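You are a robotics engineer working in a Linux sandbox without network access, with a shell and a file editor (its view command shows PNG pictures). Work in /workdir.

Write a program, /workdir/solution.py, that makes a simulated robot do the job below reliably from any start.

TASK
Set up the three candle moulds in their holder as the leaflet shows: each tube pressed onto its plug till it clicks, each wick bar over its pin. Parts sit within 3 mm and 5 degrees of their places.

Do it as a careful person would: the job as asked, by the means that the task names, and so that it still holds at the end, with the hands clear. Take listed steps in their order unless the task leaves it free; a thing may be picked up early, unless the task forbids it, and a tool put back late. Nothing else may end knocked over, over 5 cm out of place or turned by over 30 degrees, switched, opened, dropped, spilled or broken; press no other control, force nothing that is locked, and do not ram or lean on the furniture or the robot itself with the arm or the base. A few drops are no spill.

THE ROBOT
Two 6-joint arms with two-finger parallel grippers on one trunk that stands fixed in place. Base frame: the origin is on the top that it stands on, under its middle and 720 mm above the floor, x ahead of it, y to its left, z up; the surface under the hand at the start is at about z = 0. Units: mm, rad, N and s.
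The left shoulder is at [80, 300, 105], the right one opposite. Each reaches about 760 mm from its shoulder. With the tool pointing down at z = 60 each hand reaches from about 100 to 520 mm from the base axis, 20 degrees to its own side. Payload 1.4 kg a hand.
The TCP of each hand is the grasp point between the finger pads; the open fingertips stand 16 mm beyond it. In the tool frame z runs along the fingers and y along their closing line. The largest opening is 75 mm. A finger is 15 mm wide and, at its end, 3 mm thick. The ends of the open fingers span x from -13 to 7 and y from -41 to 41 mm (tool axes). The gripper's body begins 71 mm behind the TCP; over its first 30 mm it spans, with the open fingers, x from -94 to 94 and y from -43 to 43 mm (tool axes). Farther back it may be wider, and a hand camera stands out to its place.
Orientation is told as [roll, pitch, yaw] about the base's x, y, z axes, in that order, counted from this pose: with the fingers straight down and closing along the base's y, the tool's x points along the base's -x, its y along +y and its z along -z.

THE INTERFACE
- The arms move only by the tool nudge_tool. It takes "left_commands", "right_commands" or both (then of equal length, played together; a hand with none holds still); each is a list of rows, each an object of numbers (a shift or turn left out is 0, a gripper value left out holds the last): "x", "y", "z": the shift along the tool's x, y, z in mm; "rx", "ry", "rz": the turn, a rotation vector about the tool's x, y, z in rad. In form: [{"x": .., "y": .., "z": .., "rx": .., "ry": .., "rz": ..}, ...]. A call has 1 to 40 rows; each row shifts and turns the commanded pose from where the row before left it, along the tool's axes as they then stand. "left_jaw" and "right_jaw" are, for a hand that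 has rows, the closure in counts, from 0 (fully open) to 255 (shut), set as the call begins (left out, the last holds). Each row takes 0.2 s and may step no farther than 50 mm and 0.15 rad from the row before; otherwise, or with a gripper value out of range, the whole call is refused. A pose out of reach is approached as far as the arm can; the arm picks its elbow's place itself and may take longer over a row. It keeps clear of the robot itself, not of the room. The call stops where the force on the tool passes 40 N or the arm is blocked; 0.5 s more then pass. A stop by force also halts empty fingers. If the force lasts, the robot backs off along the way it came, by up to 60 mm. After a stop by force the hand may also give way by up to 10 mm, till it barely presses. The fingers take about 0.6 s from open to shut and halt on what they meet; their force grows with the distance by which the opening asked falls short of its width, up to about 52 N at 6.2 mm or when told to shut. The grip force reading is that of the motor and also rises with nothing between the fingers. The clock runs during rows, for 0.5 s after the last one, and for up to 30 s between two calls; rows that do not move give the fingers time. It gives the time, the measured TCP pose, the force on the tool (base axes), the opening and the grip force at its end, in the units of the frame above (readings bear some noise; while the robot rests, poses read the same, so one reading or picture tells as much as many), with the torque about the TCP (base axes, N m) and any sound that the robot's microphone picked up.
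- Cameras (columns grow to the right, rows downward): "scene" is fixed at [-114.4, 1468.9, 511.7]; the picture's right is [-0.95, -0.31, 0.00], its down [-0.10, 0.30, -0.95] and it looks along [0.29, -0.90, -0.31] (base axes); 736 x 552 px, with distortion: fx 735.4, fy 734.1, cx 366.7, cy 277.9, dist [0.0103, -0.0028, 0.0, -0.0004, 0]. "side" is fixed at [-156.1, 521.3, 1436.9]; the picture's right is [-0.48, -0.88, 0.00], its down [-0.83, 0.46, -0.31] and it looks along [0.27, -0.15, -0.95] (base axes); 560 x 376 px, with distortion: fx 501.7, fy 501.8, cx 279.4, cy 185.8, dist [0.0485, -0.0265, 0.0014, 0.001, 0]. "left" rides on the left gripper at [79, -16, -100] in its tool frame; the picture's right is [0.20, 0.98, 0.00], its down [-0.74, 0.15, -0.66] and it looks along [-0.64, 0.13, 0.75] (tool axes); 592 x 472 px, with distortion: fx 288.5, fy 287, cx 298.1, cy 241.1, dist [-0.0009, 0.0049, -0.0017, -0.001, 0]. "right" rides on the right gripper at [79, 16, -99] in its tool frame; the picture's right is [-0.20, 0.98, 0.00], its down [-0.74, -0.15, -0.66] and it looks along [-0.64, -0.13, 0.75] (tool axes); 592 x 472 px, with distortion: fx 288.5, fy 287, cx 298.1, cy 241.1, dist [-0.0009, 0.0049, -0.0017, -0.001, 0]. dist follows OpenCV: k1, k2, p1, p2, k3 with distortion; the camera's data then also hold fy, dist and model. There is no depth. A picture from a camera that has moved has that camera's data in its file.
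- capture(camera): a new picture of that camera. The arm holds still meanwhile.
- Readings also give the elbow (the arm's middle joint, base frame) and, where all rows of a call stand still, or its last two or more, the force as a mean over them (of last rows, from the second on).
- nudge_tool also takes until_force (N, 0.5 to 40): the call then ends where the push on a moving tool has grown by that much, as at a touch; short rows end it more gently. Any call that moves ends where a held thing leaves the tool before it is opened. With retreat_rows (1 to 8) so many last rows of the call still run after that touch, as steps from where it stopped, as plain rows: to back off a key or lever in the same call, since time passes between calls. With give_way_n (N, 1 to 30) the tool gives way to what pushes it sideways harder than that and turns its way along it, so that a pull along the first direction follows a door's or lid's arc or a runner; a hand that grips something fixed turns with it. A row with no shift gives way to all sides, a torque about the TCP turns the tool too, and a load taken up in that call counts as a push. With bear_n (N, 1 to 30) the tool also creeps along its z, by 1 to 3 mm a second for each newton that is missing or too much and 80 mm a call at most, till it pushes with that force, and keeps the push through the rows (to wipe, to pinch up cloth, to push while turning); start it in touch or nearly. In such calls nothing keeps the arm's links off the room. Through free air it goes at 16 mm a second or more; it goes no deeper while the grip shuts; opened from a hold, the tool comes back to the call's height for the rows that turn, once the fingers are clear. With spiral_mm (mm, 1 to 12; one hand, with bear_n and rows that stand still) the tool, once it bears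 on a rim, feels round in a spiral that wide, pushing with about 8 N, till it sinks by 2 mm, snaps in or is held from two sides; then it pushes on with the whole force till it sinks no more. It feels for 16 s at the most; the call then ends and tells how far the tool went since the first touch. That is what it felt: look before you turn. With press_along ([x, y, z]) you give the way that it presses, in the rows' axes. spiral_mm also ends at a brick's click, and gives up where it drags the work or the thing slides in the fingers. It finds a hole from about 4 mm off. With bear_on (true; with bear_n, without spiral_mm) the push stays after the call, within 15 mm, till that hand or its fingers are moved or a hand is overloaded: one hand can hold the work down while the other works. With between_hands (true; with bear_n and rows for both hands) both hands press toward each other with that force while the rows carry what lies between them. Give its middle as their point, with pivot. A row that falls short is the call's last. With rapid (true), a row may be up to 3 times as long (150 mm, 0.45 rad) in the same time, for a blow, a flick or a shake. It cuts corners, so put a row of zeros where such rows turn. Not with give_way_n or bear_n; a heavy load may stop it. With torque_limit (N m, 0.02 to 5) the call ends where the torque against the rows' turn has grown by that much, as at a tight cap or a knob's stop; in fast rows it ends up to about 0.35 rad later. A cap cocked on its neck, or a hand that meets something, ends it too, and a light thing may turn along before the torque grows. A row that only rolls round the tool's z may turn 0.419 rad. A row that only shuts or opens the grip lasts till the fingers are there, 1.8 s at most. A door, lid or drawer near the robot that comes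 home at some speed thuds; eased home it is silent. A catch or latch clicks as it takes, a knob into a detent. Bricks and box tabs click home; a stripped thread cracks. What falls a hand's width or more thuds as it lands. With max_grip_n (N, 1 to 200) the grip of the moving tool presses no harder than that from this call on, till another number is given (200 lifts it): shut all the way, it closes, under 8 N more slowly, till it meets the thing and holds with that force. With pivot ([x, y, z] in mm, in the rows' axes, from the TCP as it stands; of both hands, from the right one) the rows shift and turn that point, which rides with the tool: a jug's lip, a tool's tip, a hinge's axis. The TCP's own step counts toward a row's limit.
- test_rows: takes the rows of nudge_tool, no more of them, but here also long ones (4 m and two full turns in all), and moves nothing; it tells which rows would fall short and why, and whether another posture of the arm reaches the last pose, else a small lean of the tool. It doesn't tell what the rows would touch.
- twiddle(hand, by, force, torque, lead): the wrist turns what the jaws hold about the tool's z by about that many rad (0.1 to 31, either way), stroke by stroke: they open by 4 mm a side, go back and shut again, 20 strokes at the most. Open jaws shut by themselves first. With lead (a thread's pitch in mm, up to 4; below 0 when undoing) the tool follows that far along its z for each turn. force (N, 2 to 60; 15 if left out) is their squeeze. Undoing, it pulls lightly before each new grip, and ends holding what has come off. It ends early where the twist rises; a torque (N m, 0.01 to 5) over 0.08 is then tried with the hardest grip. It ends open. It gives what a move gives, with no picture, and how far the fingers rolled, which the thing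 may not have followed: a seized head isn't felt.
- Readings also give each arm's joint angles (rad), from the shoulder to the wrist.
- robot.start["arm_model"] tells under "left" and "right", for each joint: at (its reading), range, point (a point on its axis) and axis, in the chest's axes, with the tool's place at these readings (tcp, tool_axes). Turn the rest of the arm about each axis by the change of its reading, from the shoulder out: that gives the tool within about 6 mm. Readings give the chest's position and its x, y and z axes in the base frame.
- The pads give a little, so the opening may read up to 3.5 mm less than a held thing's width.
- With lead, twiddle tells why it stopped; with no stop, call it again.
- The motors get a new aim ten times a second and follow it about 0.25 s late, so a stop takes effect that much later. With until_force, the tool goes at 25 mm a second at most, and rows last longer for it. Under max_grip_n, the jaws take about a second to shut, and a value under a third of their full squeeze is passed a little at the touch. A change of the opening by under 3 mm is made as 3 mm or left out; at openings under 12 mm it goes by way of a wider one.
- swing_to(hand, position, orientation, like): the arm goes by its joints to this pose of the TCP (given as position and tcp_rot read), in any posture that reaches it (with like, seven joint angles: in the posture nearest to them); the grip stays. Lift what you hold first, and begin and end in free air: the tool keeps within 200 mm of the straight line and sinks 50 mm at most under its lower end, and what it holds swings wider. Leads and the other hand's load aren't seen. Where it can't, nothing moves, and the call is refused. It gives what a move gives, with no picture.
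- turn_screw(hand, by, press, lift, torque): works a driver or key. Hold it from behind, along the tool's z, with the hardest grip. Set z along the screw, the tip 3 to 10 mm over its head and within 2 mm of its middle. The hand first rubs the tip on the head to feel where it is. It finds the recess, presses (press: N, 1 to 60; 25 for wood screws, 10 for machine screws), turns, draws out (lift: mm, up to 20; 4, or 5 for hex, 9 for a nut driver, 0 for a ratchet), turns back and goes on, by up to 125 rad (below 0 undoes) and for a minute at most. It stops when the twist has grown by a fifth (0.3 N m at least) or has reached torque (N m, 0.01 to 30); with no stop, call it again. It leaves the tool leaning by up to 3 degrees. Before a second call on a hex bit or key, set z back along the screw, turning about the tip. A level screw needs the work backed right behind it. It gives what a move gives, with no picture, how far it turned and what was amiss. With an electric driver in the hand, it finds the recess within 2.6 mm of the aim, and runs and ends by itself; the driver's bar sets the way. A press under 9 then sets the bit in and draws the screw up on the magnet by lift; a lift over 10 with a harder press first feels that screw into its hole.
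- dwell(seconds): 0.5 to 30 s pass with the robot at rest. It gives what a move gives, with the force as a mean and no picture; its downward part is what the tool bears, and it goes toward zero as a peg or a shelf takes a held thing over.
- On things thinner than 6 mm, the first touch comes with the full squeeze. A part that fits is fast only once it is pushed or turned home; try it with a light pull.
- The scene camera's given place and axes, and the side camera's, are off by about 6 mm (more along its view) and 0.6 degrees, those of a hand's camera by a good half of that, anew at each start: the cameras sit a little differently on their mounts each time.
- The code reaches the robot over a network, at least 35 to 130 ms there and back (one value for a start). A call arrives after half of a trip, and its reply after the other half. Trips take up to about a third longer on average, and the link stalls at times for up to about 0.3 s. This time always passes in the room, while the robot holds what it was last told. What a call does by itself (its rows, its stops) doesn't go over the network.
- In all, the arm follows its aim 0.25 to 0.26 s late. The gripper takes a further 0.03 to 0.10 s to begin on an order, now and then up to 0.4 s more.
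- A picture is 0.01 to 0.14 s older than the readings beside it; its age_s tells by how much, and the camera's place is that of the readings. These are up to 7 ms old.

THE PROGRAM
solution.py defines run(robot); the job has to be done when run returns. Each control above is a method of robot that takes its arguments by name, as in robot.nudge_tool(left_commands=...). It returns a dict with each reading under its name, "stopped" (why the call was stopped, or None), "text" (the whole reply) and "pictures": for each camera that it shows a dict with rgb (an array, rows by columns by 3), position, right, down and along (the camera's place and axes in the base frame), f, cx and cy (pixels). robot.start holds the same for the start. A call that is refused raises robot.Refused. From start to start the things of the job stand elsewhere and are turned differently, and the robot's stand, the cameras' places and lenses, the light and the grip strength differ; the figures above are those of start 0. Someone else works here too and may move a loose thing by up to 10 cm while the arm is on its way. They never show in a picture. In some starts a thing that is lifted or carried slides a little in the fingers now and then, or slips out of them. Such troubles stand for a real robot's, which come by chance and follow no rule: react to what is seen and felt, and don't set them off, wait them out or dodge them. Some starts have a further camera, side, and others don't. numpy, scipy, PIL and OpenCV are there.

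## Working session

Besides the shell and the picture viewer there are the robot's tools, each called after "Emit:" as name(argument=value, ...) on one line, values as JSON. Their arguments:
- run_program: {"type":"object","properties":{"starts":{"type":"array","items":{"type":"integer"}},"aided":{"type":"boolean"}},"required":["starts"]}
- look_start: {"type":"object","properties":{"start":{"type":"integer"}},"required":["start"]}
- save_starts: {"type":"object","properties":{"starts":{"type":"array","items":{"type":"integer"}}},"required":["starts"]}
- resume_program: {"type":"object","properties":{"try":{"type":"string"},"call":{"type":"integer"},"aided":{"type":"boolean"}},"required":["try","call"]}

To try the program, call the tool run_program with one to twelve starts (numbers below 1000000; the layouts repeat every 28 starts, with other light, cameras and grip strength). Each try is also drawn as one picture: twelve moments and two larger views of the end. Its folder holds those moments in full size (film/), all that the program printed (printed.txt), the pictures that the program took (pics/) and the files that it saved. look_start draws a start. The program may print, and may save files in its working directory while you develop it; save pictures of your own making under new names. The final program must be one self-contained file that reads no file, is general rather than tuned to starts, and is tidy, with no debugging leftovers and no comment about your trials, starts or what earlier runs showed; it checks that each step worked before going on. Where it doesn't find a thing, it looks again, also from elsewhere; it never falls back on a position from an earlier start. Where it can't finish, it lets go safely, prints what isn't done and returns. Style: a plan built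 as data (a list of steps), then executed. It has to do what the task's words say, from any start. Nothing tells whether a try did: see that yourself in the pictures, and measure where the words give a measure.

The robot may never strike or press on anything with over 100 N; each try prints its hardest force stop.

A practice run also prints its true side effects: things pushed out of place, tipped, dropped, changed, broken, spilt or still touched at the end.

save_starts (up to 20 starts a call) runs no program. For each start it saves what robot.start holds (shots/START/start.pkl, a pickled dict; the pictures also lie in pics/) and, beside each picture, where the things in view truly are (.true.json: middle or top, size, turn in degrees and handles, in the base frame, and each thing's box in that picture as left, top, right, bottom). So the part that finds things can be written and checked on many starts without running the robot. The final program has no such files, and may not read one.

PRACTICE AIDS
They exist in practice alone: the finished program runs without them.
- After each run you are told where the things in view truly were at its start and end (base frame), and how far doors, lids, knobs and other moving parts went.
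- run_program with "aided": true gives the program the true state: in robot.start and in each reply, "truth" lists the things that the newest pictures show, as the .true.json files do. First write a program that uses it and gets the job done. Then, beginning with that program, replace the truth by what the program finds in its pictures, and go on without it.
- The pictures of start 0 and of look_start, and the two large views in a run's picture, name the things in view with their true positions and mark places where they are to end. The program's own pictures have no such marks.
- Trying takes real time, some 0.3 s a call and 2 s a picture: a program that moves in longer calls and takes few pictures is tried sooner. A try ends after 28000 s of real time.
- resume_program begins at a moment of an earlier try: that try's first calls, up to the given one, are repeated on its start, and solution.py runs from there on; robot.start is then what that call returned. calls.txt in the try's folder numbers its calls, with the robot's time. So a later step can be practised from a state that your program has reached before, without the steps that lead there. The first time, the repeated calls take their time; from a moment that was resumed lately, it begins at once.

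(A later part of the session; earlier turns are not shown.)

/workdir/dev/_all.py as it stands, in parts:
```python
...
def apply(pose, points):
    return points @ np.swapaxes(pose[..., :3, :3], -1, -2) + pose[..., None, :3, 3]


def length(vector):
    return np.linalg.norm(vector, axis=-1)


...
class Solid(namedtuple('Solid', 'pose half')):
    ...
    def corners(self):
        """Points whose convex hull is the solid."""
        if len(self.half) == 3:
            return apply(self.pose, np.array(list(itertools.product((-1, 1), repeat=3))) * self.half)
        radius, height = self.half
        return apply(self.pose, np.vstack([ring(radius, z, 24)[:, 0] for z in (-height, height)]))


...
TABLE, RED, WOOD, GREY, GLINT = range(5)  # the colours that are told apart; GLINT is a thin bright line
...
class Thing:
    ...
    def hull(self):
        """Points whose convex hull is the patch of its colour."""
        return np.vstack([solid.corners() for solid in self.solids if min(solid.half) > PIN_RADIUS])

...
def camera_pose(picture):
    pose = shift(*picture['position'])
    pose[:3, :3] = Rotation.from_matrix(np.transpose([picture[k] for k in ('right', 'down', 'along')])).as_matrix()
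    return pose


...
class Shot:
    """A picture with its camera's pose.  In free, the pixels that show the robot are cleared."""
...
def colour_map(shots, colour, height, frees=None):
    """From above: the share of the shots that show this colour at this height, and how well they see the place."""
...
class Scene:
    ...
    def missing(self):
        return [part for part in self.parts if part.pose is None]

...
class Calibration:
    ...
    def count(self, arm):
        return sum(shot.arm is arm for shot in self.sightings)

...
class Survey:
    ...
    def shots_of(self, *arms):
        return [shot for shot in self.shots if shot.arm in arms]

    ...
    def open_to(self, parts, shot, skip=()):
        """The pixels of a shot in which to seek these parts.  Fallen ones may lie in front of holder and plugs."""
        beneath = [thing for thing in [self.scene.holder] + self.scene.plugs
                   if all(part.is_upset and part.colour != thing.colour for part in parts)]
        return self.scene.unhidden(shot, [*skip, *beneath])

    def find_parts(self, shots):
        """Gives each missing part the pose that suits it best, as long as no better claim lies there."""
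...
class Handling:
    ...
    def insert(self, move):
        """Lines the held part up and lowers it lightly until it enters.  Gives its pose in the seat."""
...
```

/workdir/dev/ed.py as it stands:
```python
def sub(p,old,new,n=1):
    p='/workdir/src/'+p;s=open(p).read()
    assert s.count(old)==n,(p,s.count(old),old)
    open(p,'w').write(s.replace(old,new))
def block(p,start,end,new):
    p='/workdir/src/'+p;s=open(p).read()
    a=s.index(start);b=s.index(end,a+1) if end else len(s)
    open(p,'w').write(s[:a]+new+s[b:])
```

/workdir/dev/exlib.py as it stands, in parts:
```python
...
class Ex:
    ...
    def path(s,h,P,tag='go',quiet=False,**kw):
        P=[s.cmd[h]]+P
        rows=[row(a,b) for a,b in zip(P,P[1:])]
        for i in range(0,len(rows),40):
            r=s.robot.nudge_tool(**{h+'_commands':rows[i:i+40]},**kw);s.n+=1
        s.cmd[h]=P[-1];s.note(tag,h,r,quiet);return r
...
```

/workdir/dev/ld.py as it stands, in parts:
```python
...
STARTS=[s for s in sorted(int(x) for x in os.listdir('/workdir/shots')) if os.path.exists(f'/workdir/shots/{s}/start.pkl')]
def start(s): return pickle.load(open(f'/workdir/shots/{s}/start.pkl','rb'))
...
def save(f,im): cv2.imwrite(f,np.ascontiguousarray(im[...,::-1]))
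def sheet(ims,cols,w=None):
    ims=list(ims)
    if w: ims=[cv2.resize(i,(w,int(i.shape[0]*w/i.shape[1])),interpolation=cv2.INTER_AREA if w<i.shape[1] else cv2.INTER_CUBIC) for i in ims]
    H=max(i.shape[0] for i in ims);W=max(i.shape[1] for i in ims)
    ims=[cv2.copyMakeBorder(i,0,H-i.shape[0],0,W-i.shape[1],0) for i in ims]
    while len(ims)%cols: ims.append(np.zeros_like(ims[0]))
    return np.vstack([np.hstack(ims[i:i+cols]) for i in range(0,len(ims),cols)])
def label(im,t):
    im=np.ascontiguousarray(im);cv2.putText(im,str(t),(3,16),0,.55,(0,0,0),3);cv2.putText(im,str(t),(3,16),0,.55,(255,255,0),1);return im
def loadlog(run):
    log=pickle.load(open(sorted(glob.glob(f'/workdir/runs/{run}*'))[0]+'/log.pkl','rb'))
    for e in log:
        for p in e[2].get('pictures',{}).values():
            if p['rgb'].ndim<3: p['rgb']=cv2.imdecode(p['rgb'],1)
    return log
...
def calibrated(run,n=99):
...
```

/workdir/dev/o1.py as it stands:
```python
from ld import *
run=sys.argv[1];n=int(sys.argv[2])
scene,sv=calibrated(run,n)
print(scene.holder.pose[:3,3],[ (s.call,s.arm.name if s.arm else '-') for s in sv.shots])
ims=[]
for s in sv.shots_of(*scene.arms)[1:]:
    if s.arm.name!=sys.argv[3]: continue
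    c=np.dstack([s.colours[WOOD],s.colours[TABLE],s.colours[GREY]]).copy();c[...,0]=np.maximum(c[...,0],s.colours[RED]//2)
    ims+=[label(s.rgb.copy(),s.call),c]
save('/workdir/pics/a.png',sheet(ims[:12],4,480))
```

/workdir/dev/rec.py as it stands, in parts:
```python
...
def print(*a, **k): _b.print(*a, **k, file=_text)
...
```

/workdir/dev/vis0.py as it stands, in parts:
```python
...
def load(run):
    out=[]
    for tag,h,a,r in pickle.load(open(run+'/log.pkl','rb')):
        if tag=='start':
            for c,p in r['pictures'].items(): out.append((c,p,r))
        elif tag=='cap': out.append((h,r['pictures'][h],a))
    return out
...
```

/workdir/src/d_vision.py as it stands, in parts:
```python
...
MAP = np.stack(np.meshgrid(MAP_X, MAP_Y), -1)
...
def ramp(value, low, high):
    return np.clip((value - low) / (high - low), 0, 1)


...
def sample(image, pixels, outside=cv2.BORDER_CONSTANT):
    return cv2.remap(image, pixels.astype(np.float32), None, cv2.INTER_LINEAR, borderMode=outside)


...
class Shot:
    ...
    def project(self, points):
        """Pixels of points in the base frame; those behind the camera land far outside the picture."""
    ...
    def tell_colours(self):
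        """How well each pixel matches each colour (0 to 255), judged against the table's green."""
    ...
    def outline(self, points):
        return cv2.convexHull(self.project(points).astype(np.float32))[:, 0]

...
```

View /workdir/pics/a.png

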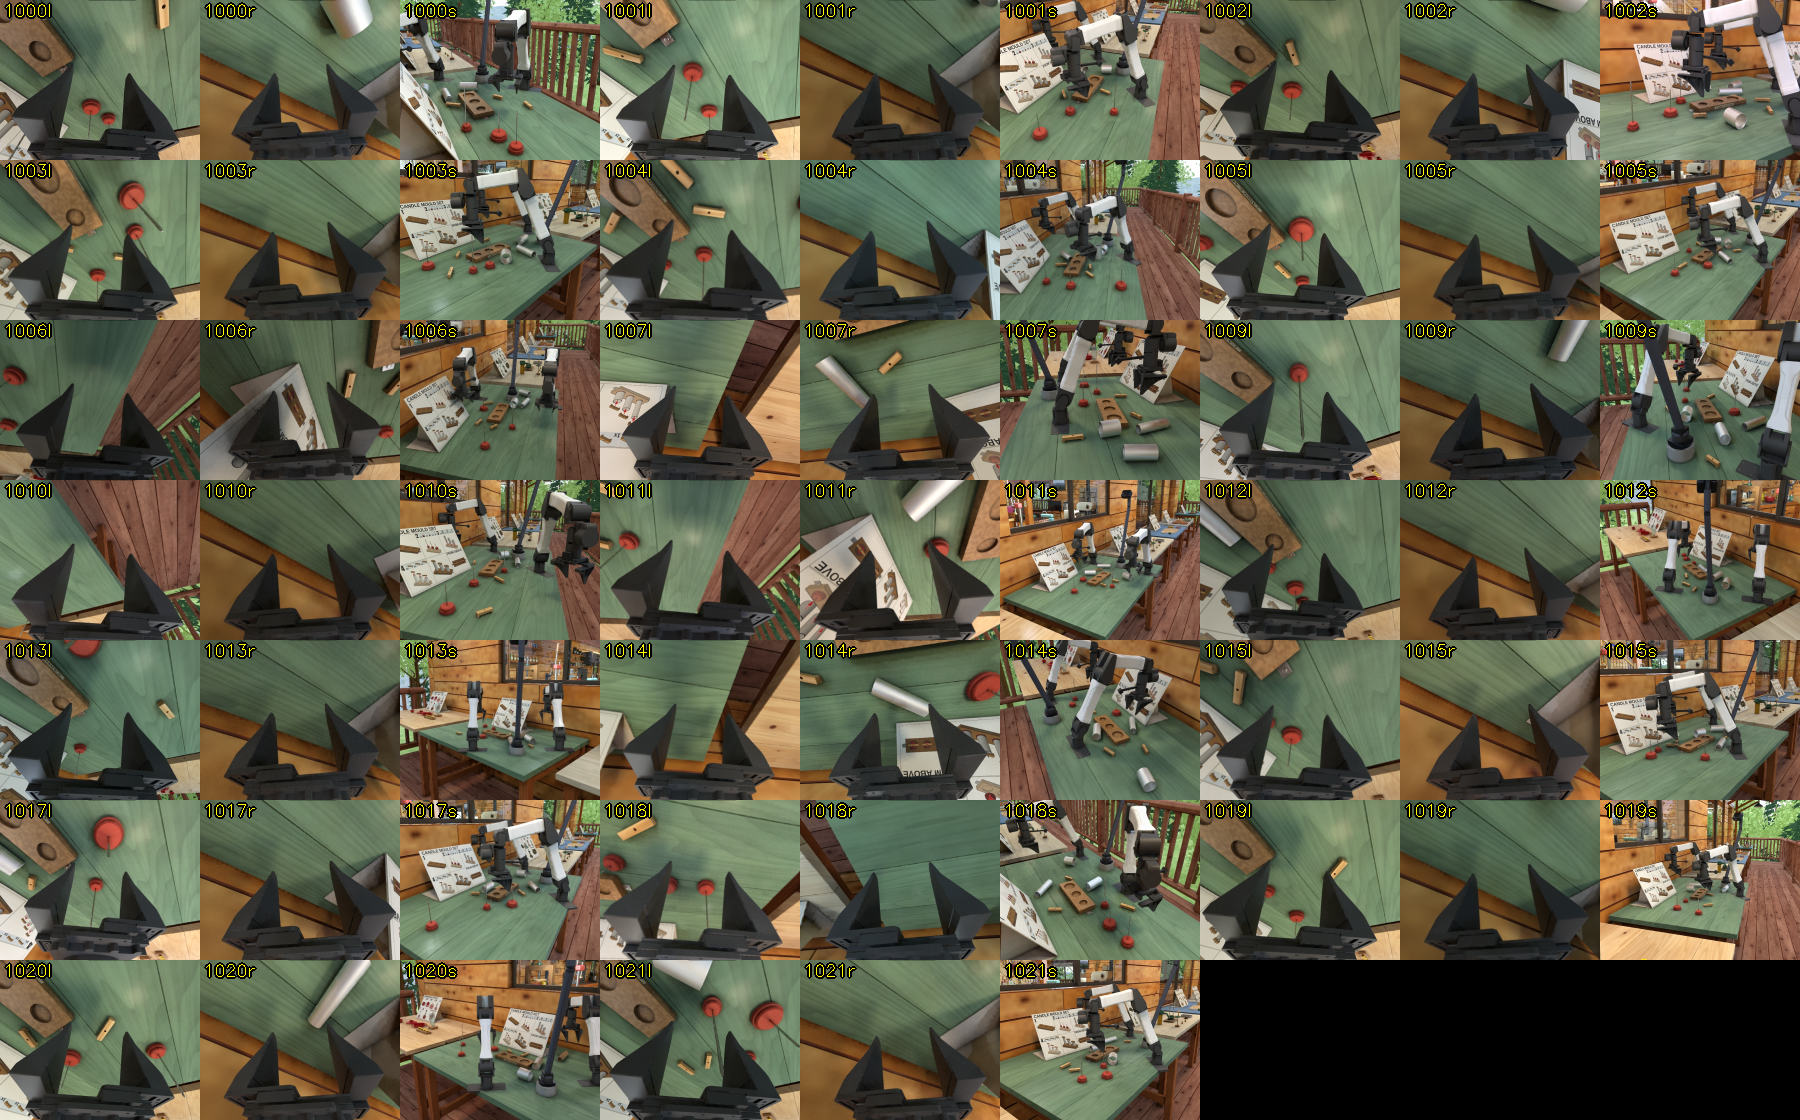

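```bash
cd /workdir; cat dev/ed.py; cat > dev/o4.py <<'E'
from ld import *
for s in [s for s in STARTS if s>=1000]:
    p=start(s)['pictures'];row=[]
    for k in ('left','right'):
        im=np.log(cv2.GaussianBlur(p[k]['rgb'].astype(np.float32),(0,0),1)+8)
        sh=Shot(p[k],camera_pose(p[k]))
        t=np.dstack([im[...,0]-im[...,1],im[...,2]-im[...,1],im[...,1]])[:200].reshape(-1,3)
        m=(t[:,0]<-.05)
        row+=[np.median(t[m],0),round(float((sh.colours[TABLE][:200].ravel()[m]>128).mean()),2)]
    print(s,*row)
E
cd dev; OMP_NUM_THREADS=1 python3 o4.py; cd ..; grep -n "WOOD\|GLINT\|GREY" src/*.py | cut -c1-170; python3 -c "
from PIL import Image
import numpy as np
for r in ('031','032'):
  for f in ('000_left','001_left'): print(np.array(Image.open(f'runs/{r}_start87/pics/{f}.png'))[:200].reshape(-1,3).mean(0))"
```

```text
def sub(p,old,new,n=1):
    p='/workdir/src/'+p;s=open(p).read()
    assert s.count(old)==n,(p,s.count(old),old)
    open(p,'w').write(s.replace(old,new))
def block(p,start,end,new):
    p='/workdir/src/'+p;s=open(p).read()
    a=s.index(start);b=s.index(end,a+1) if end else len(s)
    open(p,'w').write(s[:a]+new+s[b:])
1000 [-0.15 -0.23  4.93] 1.0 [-0.18 -0.24  4.88] 0.99
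1001 [-0.18 -0.22  5.1 ] 1.0 [-0.2  -0.24  4.67] 0.99
1002 [-0.14 -0.27  4.84] 1.0 [-0.19 -0.24  4.85] 0.99
1003 [-0.17 -0.26  4.87] 1.0 [-0.18 -0.27  4.84] 1.0
1004 [-0.16 -0.23  4.96] 1.0 [-0.28 -0.17  4.89] 1.0
1005 [-0.17 -0.24  5.03] 1.0 [-0.19 -0.24  4.81] 1.0
1006 [-0.21 -0.22  4.57] 1.0 [-0.15 -0.26  4.54] 1.0
1007 [-0.15 -0.25  4.87] 1.0 [-0.16 -0.28  4.76] 1.0
1009 [-0.17 -0.22  4.97] 1.0 [-0.21 -0.22  4.66] 0.99
1010 [-0.2  -0.21  4.91] 1.0 [-0.16 -0.27  4.62] 1.0
1011 [-0.16 -0.21  4.84] 1.0 [-0.13 -0.25  4.65] 1.0
1012 [-0.18 -0.23  4.83] 1.0 [-0.15 -0.24  4.7 ] 1.0
1013 [-0.23 -0.19  4.88] 1.0 [-0.17 -0.25  4.67] 1.0
1014 [-0.18 -0.27  4.86] 1.0 [-0.19 -0.26  4.72] 0.99
1015 [-0.17 -0.23  4.84] 1.0 [-0.11 -0.28  4.84] 1.0
1017 [-0.16 -0.21  5.03] 1.0 [-0.17 -0.24  4.82] 1.0
1018 [-0.15 -0.25  5.  ] 1.0 [-0.26 -0.19  4.78] 1.0
1019 [-0.16 -0.27  4.97] 1.0 [-0.22 -0.24  4.71] 1.0
1020 [-0.17 -0.25  4.97] 1.0 [-0.16 -0.27  4.82] 1.0
1021 [-0.17 -0.23  4.91] 0.99 [-0.15 -0.27  4.82] 1.0
src/c_things.py:9:TABLE, RED, WOOD, GREY, GLINT = range(5)  # the colours that are told apart; GLINT is a thin bright line
src/c_things.py:49:    name, colour, seat, is_seated = 'holder', WOOD, np.eye(4), True
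src/c_things.py:60:    name, colour = 'leaflet', GREY
src/c_things.py:188:    colour, entry, push, has_clicked = GREY, SPIGOT - FLANGE, 28., False
src/c_things.py:222:    colour, is_round, lift, entry, release, back_off = WOOD, False, PIN_OVER_TUBE + 14, PIN_OVER_TUBE, 3., 32.
src/d_vision.py:279:        glint, window = (sample(image, pixels).astype(np.float32) for image in (self.colours[GLINT] * free, free))
src/d_vision.py:321:HOLDER_PROBES = [(WOOD, 18, 2.2, (-135, -45), (135, 45)), (WOOD, 18, -2.6, (-175, -85), (175, 85)),
src/d_vision.py:325:    for probe in ((GREY, z, .25, (-205, y - 4), (205, y + 4)),
src/d_vision.py:326:                  (GREY, z, -.06, (-260, y - 4), (-220, y + 4)), (GREY, z, -.06, (220, y - 4), (260, y + 4)))]
src/h_survey.py:136:                share = cv2.filter2D(colour_map(shots, GLINT, 2 * tube.half, frees)[0], -1, 1.5 * pattern)
[209.91271959 212.02660473 173.22548142]
[197.16653716 198.16678209 159.67972973]
[209.91271959 212.02660473 173.22548142]
[197.16652027 198.16634291 159.68023649]
```

```bash
cd /workdir; cat > dev/o5.py <<'E'
import ld
from ld import *
gain=float(sys.argv[1]);cams=sys.argv[2].split(',')
_load=ld.loadlog
def survey_end(run):
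    for l in open(glob.glob(f'/workdir/runs/{run}*')[0]+'/dbg.txt'):
        w=l.split()
        if len(w)>1 and w[1]=='move': return int(w[0])
for run in sys.argv[3:]:
    end=survey_end(run);res=[]
    for g in (1,gain):
        key=f'/tmp/o5_{run}.pkl'
        if g==1 and os.path.exists(key): res.append(pickle.load(open(key,'rb')));continue
        def ll(r):
            log=_load(r)[:end]
            for e in log:
                for k,p in e[2].get('pictures',{}).items():
                    if k in cams: p['rgb']=np.clip(p['rgb']*float(g),0,255).astype(np.uint8)
            return log
        ld.loadlog=ll
        try:
            scene,sv=calibrated(run);sv.find_parts(sv.shots_of(*scene.arms))
        except Exception as e: print(run,'ERR',repr(e));res.append(None);continue
        r={p.name:(p.pose,max([f.score for f in sv.finds if f.pose is p.pose],default=0)) for p in scene.parts};r['n']=[sv.calibration.count(a) for a in scene.arms];res.append(r)
        if g==1: pickle.dump(r,open(key,'wb'))
    a,b=res
    if a is None or b is None: continue
    print(run,a['n'],b['n'],' '.join(f"{k[:2]}{k.split()[1][0]}:{a[k][1]:.2f}>{b[k][1]:.2f}"+('' if a[k][0] is None or b[k][0] is None or length(a[k][0][:2,3]-b[k][0][:2,3])<8 else '!!') for k in a if k!='n'),flush=True)
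E
cd dev; export OMP_NUM_THREADS=1; (python3 o5.py 2.05 left,right 030_start74 030_start75 030_start76 > /tmp/a1.txt 2>&1 &  python3 o5.py 2.05 left,right 030_start77 030_start78 030_start79 > /tmp/a2.txt 2>&1; wait); cat /tmp/a1.txt /tmp/a2.txt
```

```text
030_start74 [6, 6] [6, 4] stp:0.83>0.83 mip:0.81>0.79 slp:0.77>0.77 stt:0.93>0.91 mit:0.87>0.86 slt:0.79>0.77 lob:0.89>0.63 mib:0.91>0.65 shb:0.93>0.00
030_start75 [7, 8] [5, 5] stp:0.90>0.70 mip:0.90>0.74 slp:0.81>0.75 stt:0.90>0.88 mit:0.93>0.94 slt:0.98>0.81 lob:0.93>0.64!! mib:0.93>0.66 shb:0.91>0.73
030_start76 [6, 7] [5, 1] stp:0.88>0.83 mip:0.86>0.80 slp:0.81>0.83 stt:0.80>0.80 mit:0.91>0.86 slt:0.89>0.88 lob:0.87>0.66 mib:0.92>0.00 shb:0.94>0.00
030_start77 [6, 6] [0, 1] stp:0.88>0.70 mip:0.88>0.69 slp:0.69>0.00 stt:0.87>0.85!! mit:0.93>0.88!! slt:0.66>0.64!! lob:0.92>0.60!! mib:0.84>0.61!! shb:0.85>0.00
030_start78 [6, 7] [1, 0] stp:0.87>0.65!! mip:0.75>0.00 slp:0.82>0.00 stt:0.86>0.72!! mit:0.82>0.00 slt:0.90>0.00 lob:0.86>0.00 mib:0.77>0.00 shb:0.91>0.00
030_start79 [6, 6] [1, 0] stp:0.81>0.00 mip:0.84>0.00 slp:0.70>0.00 stt:0.90>0.74!! mit:0.84>0.82!! slt:0.93>0.91!! lob:0.83>0.00 mib:0.87>0.00 shb:0.89>0.00
```

```bash
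cd /workdir; cat > /tmp/e.py <<'E'
import sys;sys.path.insert(0,'/workdir/dev')
from ed import *
block('d_vision.py','    def tell_colours(self):','    def outline(self',
'''    def tell_colours(self):
        """How well each pixel matches each colour (0 to 255), judged against the table's green.

        In an overexposed picture, wood is bleached to pale yellow or even to white.
        """
        red, green, blue = cv2.split(np.log(cv2.GaussianBlur(self.rgb.astype(np.float32), (0, 0), 1.) + 8))
        tints = np.dstack([red - green, blue - green, green])
        seen = sample(tints, self.project(np.dstack([MAP, 0 * MAP[..., 0]])[::2, ::2])).reshape(-1, 3)
        is_green = (seen[:, 0] < -.03) & (seen[:, 1] < -.1) & (seen[:, 1] > -.42)
        table = np.median(np.vstack([seen[is_green], [(-.16, -.25, 4.8)] * 30]), 0).astype(np.float32)
        u, v, light = np.moveaxis(tints - table, -1, 0)
        is_red = ramp(u + .5 * v, .55, .8)
        bleached = ramp(red, 5.53, 5.56) * ramp(table[2], 5., 5.2)
        warm = np.maximum(ramp(u - .6 * v, .22, .34) * ramp(u, .13, .25), bleached * ramp(green - blue, .02, .08))
        off_table = ramp(u + .4 * v, .08, .17)
        pale = np.log(cv2.GaussianBlur(self.rgb[..., ::2].mean(2, dtype=np.float32), (0, 0), .6) + 12)
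        ridge = cv2.morphologyEx(pale, cv2.MORPH_TOPHAT, cv2.getStructuringElement(cv2.MORPH_ELLIPSE, (9, 9)))
        shares = [(1 - off_table) * (1 - warm) * ramp(v, -.3, -.2), is_red, np.maximum(warm, bleached / 2) * (1 - is_red),
                  off_table * (1 - warm) * ramp(light, -.75, -.45), ramp(cv2.dilate(ridge, np.ones((3, 3))), .1, .3)]
        return [(255 * share).astype(np.uint8) for share in shares]

''')
E
python3 /tmp/e.py; cd dev; export OMP_NUM_THREADS=1; python3 -c "import ld"; (python3 o5.py 2.05 left,right 030_start74 030_start75 030_start76 > /tmp/a1.txt 2>&1 & sleep 2; python3 o5.py 2.05 left,right 030_start77 030_start78 030_start79 > /tmp/a2.txt 2>&1; wait); cat /tmp/a1.txt /tmp/a2.txt;  python3 o1.py 032_start87 26 left >/dev/null
```

```text
030_start74 [6, 6] [6, 6] stp:0.83>0.83 mip:0.81>0.80 slp:0.77>0.78 stt:0.93>0.87 mit:0.87>0.87 slt:0.79>0.77 lob:0.89>0.82 mib:0.91>0.00 shb:0.93>0.82
030_start75 [7, 8] [8, 8] stp:0.90>0.70 mip:0.90>0.73 slp:0.81>0.75 stt:0.90>0.87 mit:0.93>0.88 slt:0.98>0.81 lob:0.93>0.78 mib:0.93>0.85 shb:0.91>0.90
030_start76 [6, 7] [6, 3] stp:0.88>0.82 mip:0.86>0.80 slp:0.81>0.81 stt:0.80>0.75 mit:0.91>0.87 slt:0.89>0.84 lob:0.87>0.83 mib:0.92>0.73 shb:0.94>0.74
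030_start77 [6, 6] [5, 5] stp:0.88>0.00 mip:0.88>0.72 slp:0.69>0.00 stt:0.87>0.84 mit:0.93>0.79 slt:0.66>0.64 lob:0.92>0.85 mib:0.84>0.00 shb:0.85>0.87
030_start78 [6, 7] [7, 7] stp:0.87>0.00 mip:0.75>0.70 slp:0.82>0.00 stt:0.86>0.77 mit:0.82>0.78 slt:0.90>0.87 lob:0.86>0.89 mib:0.77>0.75 shb:0.91>0.81
030_start79 [6, 6] [6, 6] stp:0.81>0.00 mip:0.84>0.60 slp:0.70>0.00 stt:0.90>0.83 mit:0.84>0.83 slt:0.93>0.94 lob:0.83>0.00 mib:0.87>0.00 shb:0.89>0.85
```

View /workdir/pics/a.png

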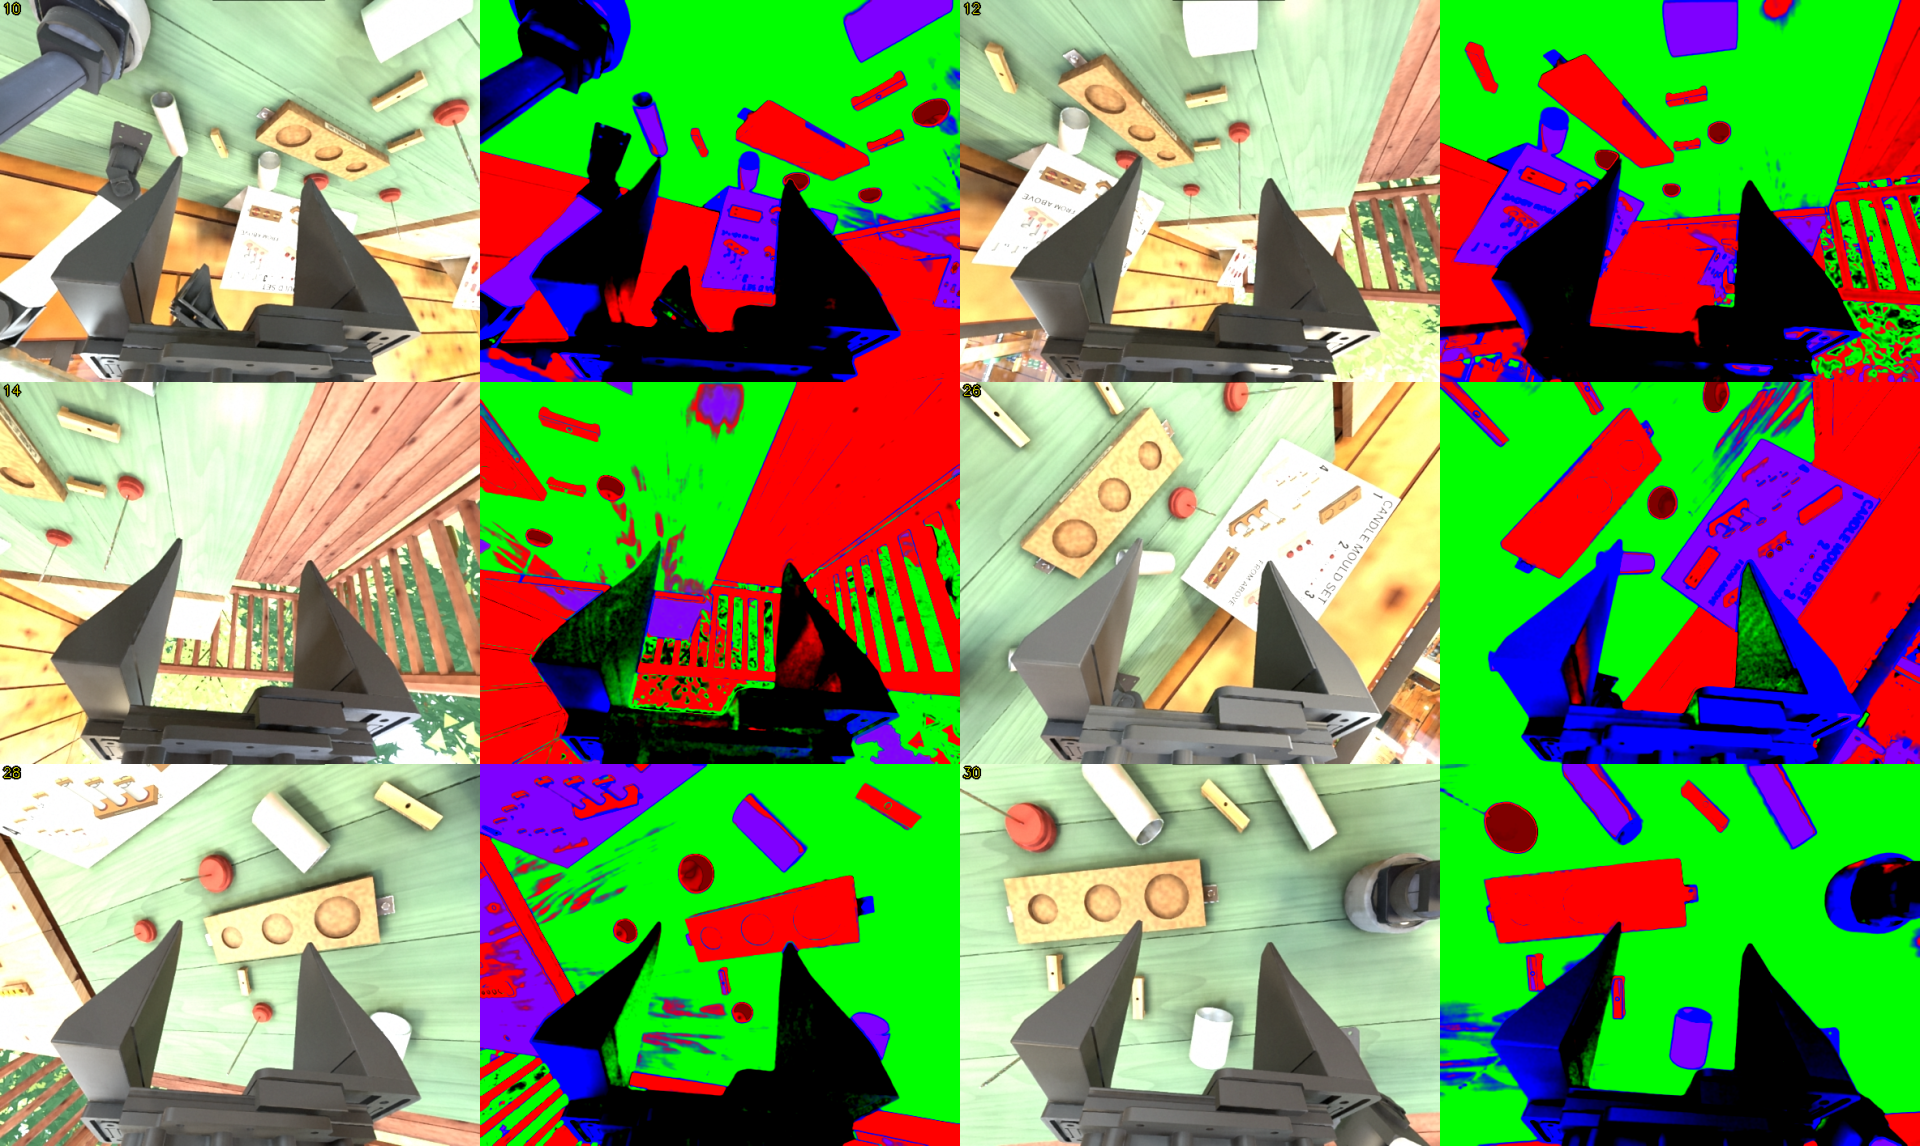

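```bash
cd /workdir; cat > /tmp/e.py <<'E'
import sys;sys.path.insert(0,'/workdir/dev')
from ed import *
sub('d_vision.py','''        is_red = ramp(u + .5 * v, .55, .8)
        bleached = ramp(red, 5.53, 5.56) * ramp(table[2], 5., 5.2)
''','''        bleached = ramp(red, 5.53, 5.56) * ramp(table[2], 5., 5.2)
        is_red = ramp(u + .5 * v + .2 * bleached, .55, .8)
''')
sub('d_vision.py','''        shares = [(1 - off_table) * (1 - warm) * ramp(v, -.3, -.2), is_red, np.maximum(warm, bleached / 2) * (1 - is_red),
''','''        is_wood = np.maximum(warm, bleached / 2) * (1 - is_red)
        shares = [(1 - off_table) * (1 - warm) * ramp(v, -.3, -.2), is_red, is_wood,
''')
E
python3 /tmp/e.py; cd dev; export OMP_NUM_THREADS=1; python3 -c "import ld"; R="030_start74 030_start75 030_start76 030_start77 030_start78 030_start79"; (python3 o5.py 2.05 left,right $R > /tmp/a1.txt 2>&1 & sleep 2; python3 o5.py 2.05 left $R > /tmp/a2.txt 2>&1; wait); cat /tmp/a1.txt; echo; cat /tmp/a2.txt
```

```text
030_start74 [6, 6] [6, 6] stp:0.83>0.84 mip:0.81>0.85 slp:0.77>0.82 stt:0.93>0.87 mit:0.87>0.87 slt:0.79>0.77 lob:0.89>0.82 mib:0.91>0.80 shb:0.93>0.82
030_start75 [7, 8] [8, 8] stp:0.90>0.87 mip:0.90>0.84 slp:0.81>0.80 stt:0.90>0.87 mit:0.93>0.88 slt:0.98>0.81 lob:0.93>0.78 mib:0.93>0.85 shb:0.91>0.90
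030_start76 [6, 7] [6, 3] stp:0.88>0.87 mip:0.86>0.84 slp:0.81>0.83 stt:0.80>0.75 mit:0.91>0.87 slt:0.89>0.84 lob:0.87>0.83 mib:0.92>0.73 shb:0.94>0.74
030_start77 [6, 6] [5, 5] stp:0.88>0.00 mip:0.88>0.85 slp:0.69>0.70 stt:0.87>0.84 mit:0.93>0.79 slt:0.66>0.64 lob:0.92>0.85 mib:0.84>0.00 shb:0.85>0.87
030_start78 [6, 7] [7, 7] stp:0.87>0.00 mip:0.75>0.80 slp:0.82>0.00 stt:0.86>0.77 mit:0.82>0.78 slt:0.90>0.87 lob:0.86>0.89 mib:0.77>0.75 shb:0.91>0.81
030_start79 [6, 6] [6, 6] stp:0.81>0.00 mip:0.84>0.74 slp:0.70>0.00 stt:0.90>0.83 mit:0.84>0.83 slt:0.93>0.94 lob:0.83>0.00 mib:0.87>0.00 shb:0.89>0.85

030_start74 [6, 6] [6, 6] stp:0.83>0.84 mip:0.81>0.82 slp:0.77>0.77 stt:0.93>0.88 mit:0.87>0.87 slt:0.79>0.71 lob:0.89>0.84 mib:0.91>0.84 shb:0.93>0.88
030_start75 [7, 8] [8, 8] stp:0.90>0.86 mip:0.90>0.84 slp:0.81>0.82 stt:0.90>0.90 mit:0.93>0.92 slt:0.98>0.82 lob:0.93>0.85 mib:0.93>0.86 shb:0.91>0.92
030_start76 [6, 7] [6, 7] stp:0.88>0.87 mip:0.86>0.84 slp:0.81>0.83 stt:0.80>0.80 mit:0.91>0.91 slt:0.89>0.89 lob:0.87>0.85 mib:0.92>0.85 shb:0.94>0.85
030_start77 [6, 6] [5, 6] stp:0.88>0.84 mip:0.88>0.85 slp:0.69>0.70 stt:0.87>0.88 mit:0.93>0.88 slt:0.66>0.63 lob:0.92>0.87 mib:0.84>0.84 shb:0.85>0.88
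030_start78 [6, 7] [7, 7] stp:0.87>0.82 mip:0.75>0.80 slp:0.82>0.00 stt:0.86>0.85 mit:0.82>0.78 slt:0.90>0.88 lob:0.86>0.88 mib:0.77>0.74 shb:0.91>0.81
030_start79 [6, 6] [6, 6] stp:0.81>0.00 mip:0.84>0.74 slp:0.70>0.74 stt:0.90>0.90 mit:0.84>0.85 slt:0.93>0.93 lob:0.83>0.77 mib:0.87>0.87 shb:0.89>0.90
```

```bash
cd /workdir/dev; export OMP_NUM_THREADS=1; R="030_start74 030_start75 030_start76 030_start77 030_start78 030_start79"; (python3 o5.py .35 left,right $R > /tmp/a1.txt 2>&1 & sleep 2; python3 o5.py 1.5 left,right $R > /tmp/a2.txt 2>&1; wait); cat /tmp/a1.txt; echo; cat /tmp/a2.txt
```

```text
030_start74 [6, 6] [6, 6] stp:0.83>0.82 mip:0.81>0.78 slp:0.77>0.76 stt:0.93>0.93 mit:0.87>0.87 slt:0.79>0.82 lob:0.89>0.86 mib:0.91>0.89 shb:0.93>0.91
030_start75 [7, 8] [7, 8] stp:0.90>0.89 mip:0.90>0.88 slp:0.81>0.78 stt:0.90>0.89 mit:0.93>0.92 slt:0.98>0.94 lob:0.93>0.91 mib:0.93>0.90 shb:0.91>0.89
030_start76 [6, 7] [5, 3] stp:0.88>0.87 mip:0.86>0.82 slp:0.81>0.79 stt:0.80>0.80 mit:0.91>0.88 slt:0.89>0.89 lob:0.87>0.84 mib:0.92>0.88 shb:0.94>0.92
030_start77 [6, 6] [6, 6] stp:0.88>0.87 mip:0.88>0.87 slp:0.69>0.66 stt:0.87>0.87 mit:0.93>0.93 slt:0.66>0.77 lob:0.92>0.89 mib:0.84>0.83 shb:0.85>0.86
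030_start78 [6, 7] [6, 7] stp:0.87>0.86 mip:0.75>0.73 slp:0.82>0.79 stt:0.86>0.84 mit:0.82>0.82 slt:0.90>0.89 lob:0.86>0.86 mib:0.77>0.73 shb:0.91>0.88
030_start79 [6, 6] [6, 6] stp:0.81>0.81 mip:0.84>0.82 slp:0.70>0.78 stt:0.90>0.87 mit:0.84>0.83 slt:0.93>0.92 lob:0.83>0.79 mib:0.87>0.83 shb:0.89>0.87

030_start74 [6, 6] [6, 6] stp:0.83>0.84 mip:0.81>0.82 slp:0.77>0.78 stt:0.93>0.92 mit:0.87>0.87 slt:0.79>0.79 lob:0.89>0.85 mib:0.91>0.85 shb:0.93>0.92
030_start75 [7, 8] [7, 8] stp:0.90>0.91 mip:0.90>0.90 slp:0.81>0.82 stt:0.90>0.90 mit:0.93>0.91 slt:0.98>0.98 lob:0.93>0.88 mib:0.93>0.89 shb:0.91>0.92
030_start76 [6, 7] [6, 7] stp:0.88>0.89 mip:0.86>0.86 slp:0.81>0.83 stt:0.80>0.80 mit:0.91>0.88 slt:0.89>0.86 lob:0.87>0.83 mib:0.92>0.83 shb:0.94>0.91
030_start77 [6, 6] [6, 6] stp:0.88>0.88 mip:0.88>0.88 slp:0.69>0.72 stt:0.87>0.82 mit:0.93>0.82 slt:0.66>0.75 lob:0.92>0.90 mib:0.84>0.82 shb:0.85>0.84
030_start78 [6, 7] [6, 5] stp:0.87>0.89 mip:0.75>0.75 slp:0.82>0.83 stt:0.86>0.85 mit:0.82>0.78 slt:0.90>0.84 lob:0.86>0.86 mib:0.77>0.74 shb:0.91>0.87
030_start79 [6, 6] [6, 6] stp:0.81>0.81 mip:0.84>0.83 slp:0.70>0.73 stt:0.90>0.88 mit:0.84>0.80 slt:0.93>0.93 lob:0.83>0.74 mib:0.87>0.81 shb:0.89>0.88
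```

```bash
cd /workdir; cat > dev/o6.py <<'E'
import ld
from ld import *
gain=float(sys.argv[1]);cams=sys.argv[2].split(',')
_load=ld.loadlog
def survey_end(run):
    for l in open(glob.glob(f'/workdir/runs/{run}*')[0]+'/dbg.txt'):
        w=l.split()
        if len(w)>1 and w[1]=='move': return int(w[0])
ims=[]
for run in sys.argv[3:]:
    end=survey_end(run);ref=pickle.load(open(f'/tmp/o5_{run}.pkl','rb'))
    def ll(r):
        log=_load(r)[:end]
        for e in log:
            for k,p in e[2].get('pictures',{}).items():
                if k in cams: p['rgb']=np.clip(p['rgb']*gain,0,255).astype(np.uint8)
        return log
    ld.loadlog=ll
    scene,sv=calibrated(run);shots=sv.shots_of(*scene.arms)
    frees=[sv.open_to(scene.missing(),s) for s in shots]
    seeds=list(sv.seeds(shots,frees))
    im=(255*np.dstack([colour_map(shots,RED,12,frees)[0],colour_map(sv.shots,TABLE,0.)[0]*.6,colour_map(shots,WOOD,13,frees)[0]])).astype(np.uint8).copy()
    px=lambda p:(int((p[0]+400)/4),int((p[1]+1000)/4))
    for c in scene.table.corners(): cv2.circle(im,px(c),4,(255,255,0),-1)
    for pl,parts in seeds: cv2.circle(im,px(pl),2,(255,255,255) if parts is scene.plugs else (0,255,255) if parts is scene.bars else (0,0,0),-1)
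    for k in ref:
        if k!='n': cv2.circle(im,px(ref[k][0][:2,3]),9,(255,255,255),1)
    if scene.leaflet.pose is not None: cv2.polylines(im,[cv2.convexHull(np.array([px(p) for p in apply(scene.leaflet.pose,scene.leaflet.hull())]))],True,(255,255,0),1)
    ims.append(label(cv2.resize(im,None,fx=1.7,fy=1.7),run))
save('/workdir/pics/a.png',sheet(ims,3))
E
cd dev; OMP_NUM_THREADS=1 python3 o6.py 2.05 left,right 030_start77 030_start78 030_start79
```

```text
(no output)
```

View /workdir/pics/a.png

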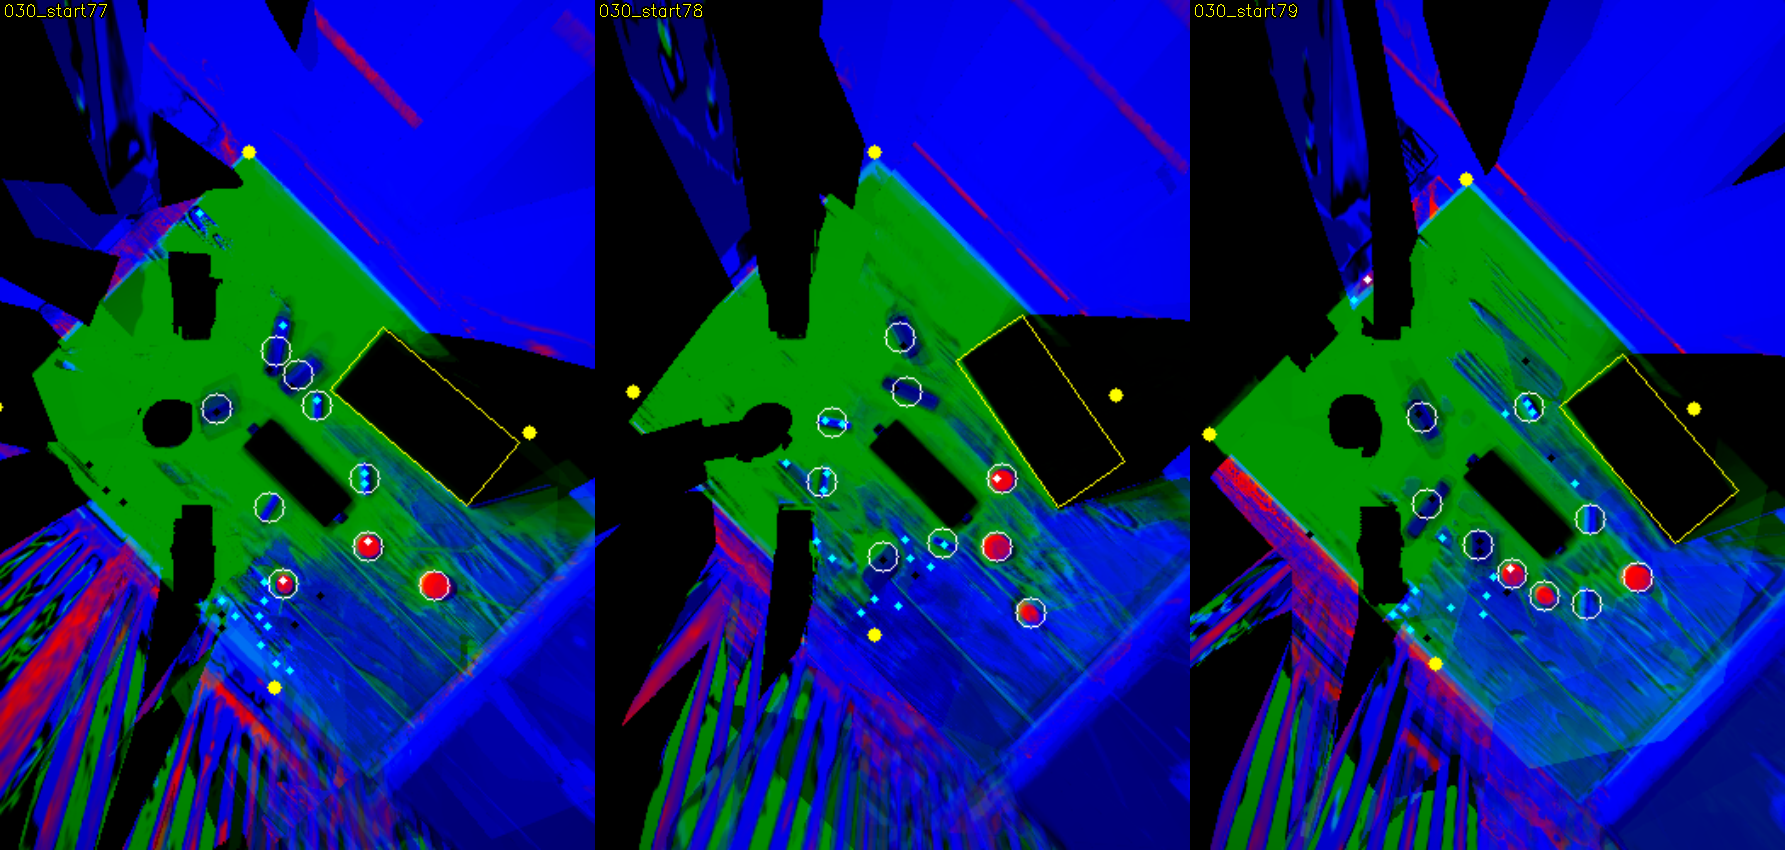

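```bash
cd /workdir; cat > /tmp/e.py <<'E'
import sys;sys.path.insert(0,'/workdir/dev')
from ed import *
sub('d_vision.py','''        is_wood = np.maximum(warm, bleached / 2) * (1 - is_red)
        shares = [(1 - off_table) * (1 - warm) * ramp(v, -.3, -.2), is_red, is_wood,
''','''        is_table, is_wood = np.maximum([(1 - off_table) * (1 - warm) * ramp(v, -.3, -.2), warm], bleached / 2)
        shares = [is_table, is_red, is_wood * (1 - is_red),
''')
sub('d_vision.py','In an overexposed picture, wood is bleached to pale yellow or even to white.','Overexposure bleaches wood, and even the table, to pale yellow or white.')
E
python3 /tmp/e.py; sed -n 88,112p src/d_vision.py; grep -n "\.shots\b" src/[i-k]*.py; grep -n "search()" src/*.py; cd dev; export OMP_NUM_THREADS=1; python3 -c "import ld"; R="030_start74 030_start75 030_start76 030_start77 030_start78 030_start79"; (python3 o5.py 2.05 right $R > /tmp/a1.txt 2>&1 & sleep 2; python3 o5.py 2.05 left $R > /tmp/a2.txt 2>&1; wait); cat /tmp/a1.txt; echo; cat /tmp/a2.txt
```

```text
        """
        red, green, blue = cv2.split(np.log(cv2.GaussianBlur(self.rgb.astype(np.float32), (0, 0), 1.) + 8))
        tints = np.dstack([red - green, blue - green, green])
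        seen = sample(tints, self.project(np.dstack([MAP, 0 * MAP[..., 0]])[::2, ::2])).reshape(-1, 3)
        is_green = (seen[:, 0] < -.03) & (seen[:, 1] < -.1) & (seen[:, 1] > -.42)
        table = np.median(np.vstack([seen[is_green], [(-.16, -.25, 4.8)] * 30]), 0).astype(np.float32)
        u, v, light = np.moveaxis(tints - table, -1, 0)
        bleached = ramp(red, 5.53, 5.56) * ramp(table[2], 5., 5.2)
        is_red = ramp(u + .5 * v + .2 * bleached, .55, .8)
        warm = np.maximum(ramp(u - .6 * v, .22, .34) * ramp(u, .13, .25), bleached * ramp(green - blue, .02, .08))
        off_table = ramp(u + .4 * v, .08, .17)
        pale = np.log(cv2.GaussianBlur(self.rgb[..., ::2].mean(2, dtype=np.float32), (0, 0), .6) + 12)
        ridge = cv2.morphologyEx(pale, cv2.MORPH_TOPHAT, cv2.getStructuringElement(cv2.MORPH_ELLIPSE, (9, 9)))
        is_table, is_wood = np.maximum([(1 - off_table) * (1 - warm) * ramp(v, -.3, -.2), warm], bleached / 2)
        shares = [is_table, is_red, is_wood * (1 - is_red),
                  off_table * (1 - warm) * ramp(light, -.75, -.45), ramp(cv2.dilate(ridge, np.ones((3, 3))), .1, .3)]
        return [(255 * share).astype(np.uint8) for share in shares]

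    def outline(self, points):
        return cv2.convexHull(self.project(points).astype(np.float32))[:, 0]

    def without(self, hulls, margin):
        """A copy of free in which these convex shapes are cleared as well, with a margin in pixels."""
        free = self.free.copy()
        for points in hulls:
src/h_survey.py:244:        self.search()
src/h_survey.py:276:        self.search()
src/j_handling.py:140:        self.survey.search()
src/j_handling.py:240:        self.survey.search()
src/j_handling.py:250:        self.survey.search()
030_start74 [6, 6] [6, 6] stp:0.83>0.85 mip:0.81>0.85 slp:0.77>0.82 stt:0.93>0.90 mit:0.87>0.85 slt:0.79>0.77 lob:0.89>0.87 mib:0.91>0.86 shb:0.93>0.87
030_start75 [7, 8] [7, 8] stp:0.90>0.84 mip:0.90>0.90 slp:0.81>0.79 stt:0.90>0.87 mit:0.93>0.91 slt:0.98>0.98 lob:0.93>0.84 mib:0.93>0.93 shb:0.91>0.90
030_start76 [6, 7] [6, 3] stp:0.88>0.88 mip:0.86>0.86 slp:0.81>0.82 stt:0.80>0.75 mit:0.91>0.87 slt:0.89>0.86 lob:0.87>0.84 mib:0.92>0.88 shb:0.94>0.85
030_start77 [6, 6] [6, 6] stp:0.88>0.88 mip:0.88>0.88 slp:0.69>0.70 stt:0.87>0.85 mit:0.93>0.83 slt:0.66>0.00 lob:0.92>0.91 mib:0.84>0.84 shb:0.85>0.91
030_start78 [6, 7] [6, 7] stp:0.87>0.88 mip:0.75>0.76 slp:0.82>0.82 stt:0.86>0.78 mit:0.82>0.81 slt:0.90>0.88 lob:0.86>0.89 mib:0.77>0.80 shb:0.91>0.91
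030_start79 [6, 6] [6, 6] stp:0.81>0.80 mip:0.84>0.84 slp:0.70>0.78 stt:0.90>0.83 mit:0.84>0.84 slt:0.93>0.94 lob:0.83>0.79 mib:0.87>0.84 shb:0.89>0.85

030_start74 [6, 6] [6, 6] stp:0.83>0.84 mip:0.81>0.82 slp:0.77>0.77 stt:0.93>0.88 mit:0.87>0.87 slt:0.79>0.71 lob:0.89>0.84 mib:0.91>0.84 shb:0.93>0.88
030_start75 [7, 8] [8, 8] stp:0.90>0.86 mip:0.90>0.84 slp:0.81>0.82 stt:0.90>0.90 mit:0.93>0.92 slt:0.98>0.82 lob:0.93>0.85 mib:0.93>0.86 shb:0.91>0.92
030_start76 [6, 7] [6, 7] stp:0.88>0.87 mip:0.86>0.84 slp:0.81>0.83 stt:0.80>0.80 mit:0.91>0.91 slt:0.89>0.89 lob:0.87>0.85 mib:0.92>0.85 shb:0.94>0.85
030_start77 [6, 6] [5, 6] stp:0.88>0.84 mip:0.88>0.85 slp:0.69>0.70 stt:0.87>0.88 mit:0.93>0.88 slt:0.66>0.63 lob:0.92>0.87 mib:0.84>0.84 shb:0.85>0.88
030_start78 [6, 7] [7, 7] stp:0.87>0.82 mip:0.75>0.80 slp:0.82>0.77 stt:0.86>0.85 mit:0.82>0.78 slt:0.90>0.88 lob:0.86>0.88 mib:0.77>0.74 shb:0.91>0.74
030_start79 [6, 6] [6, 6] stp:0.81>0.73 mip:0.84>0.76 slp:0.70>0.75 stt:0.90>0.90 mit:0.84>0.85 slt:0.93>0.93 lob:0.83>0.77 mib:0.87>0.87 shb:0.89>0.90
```

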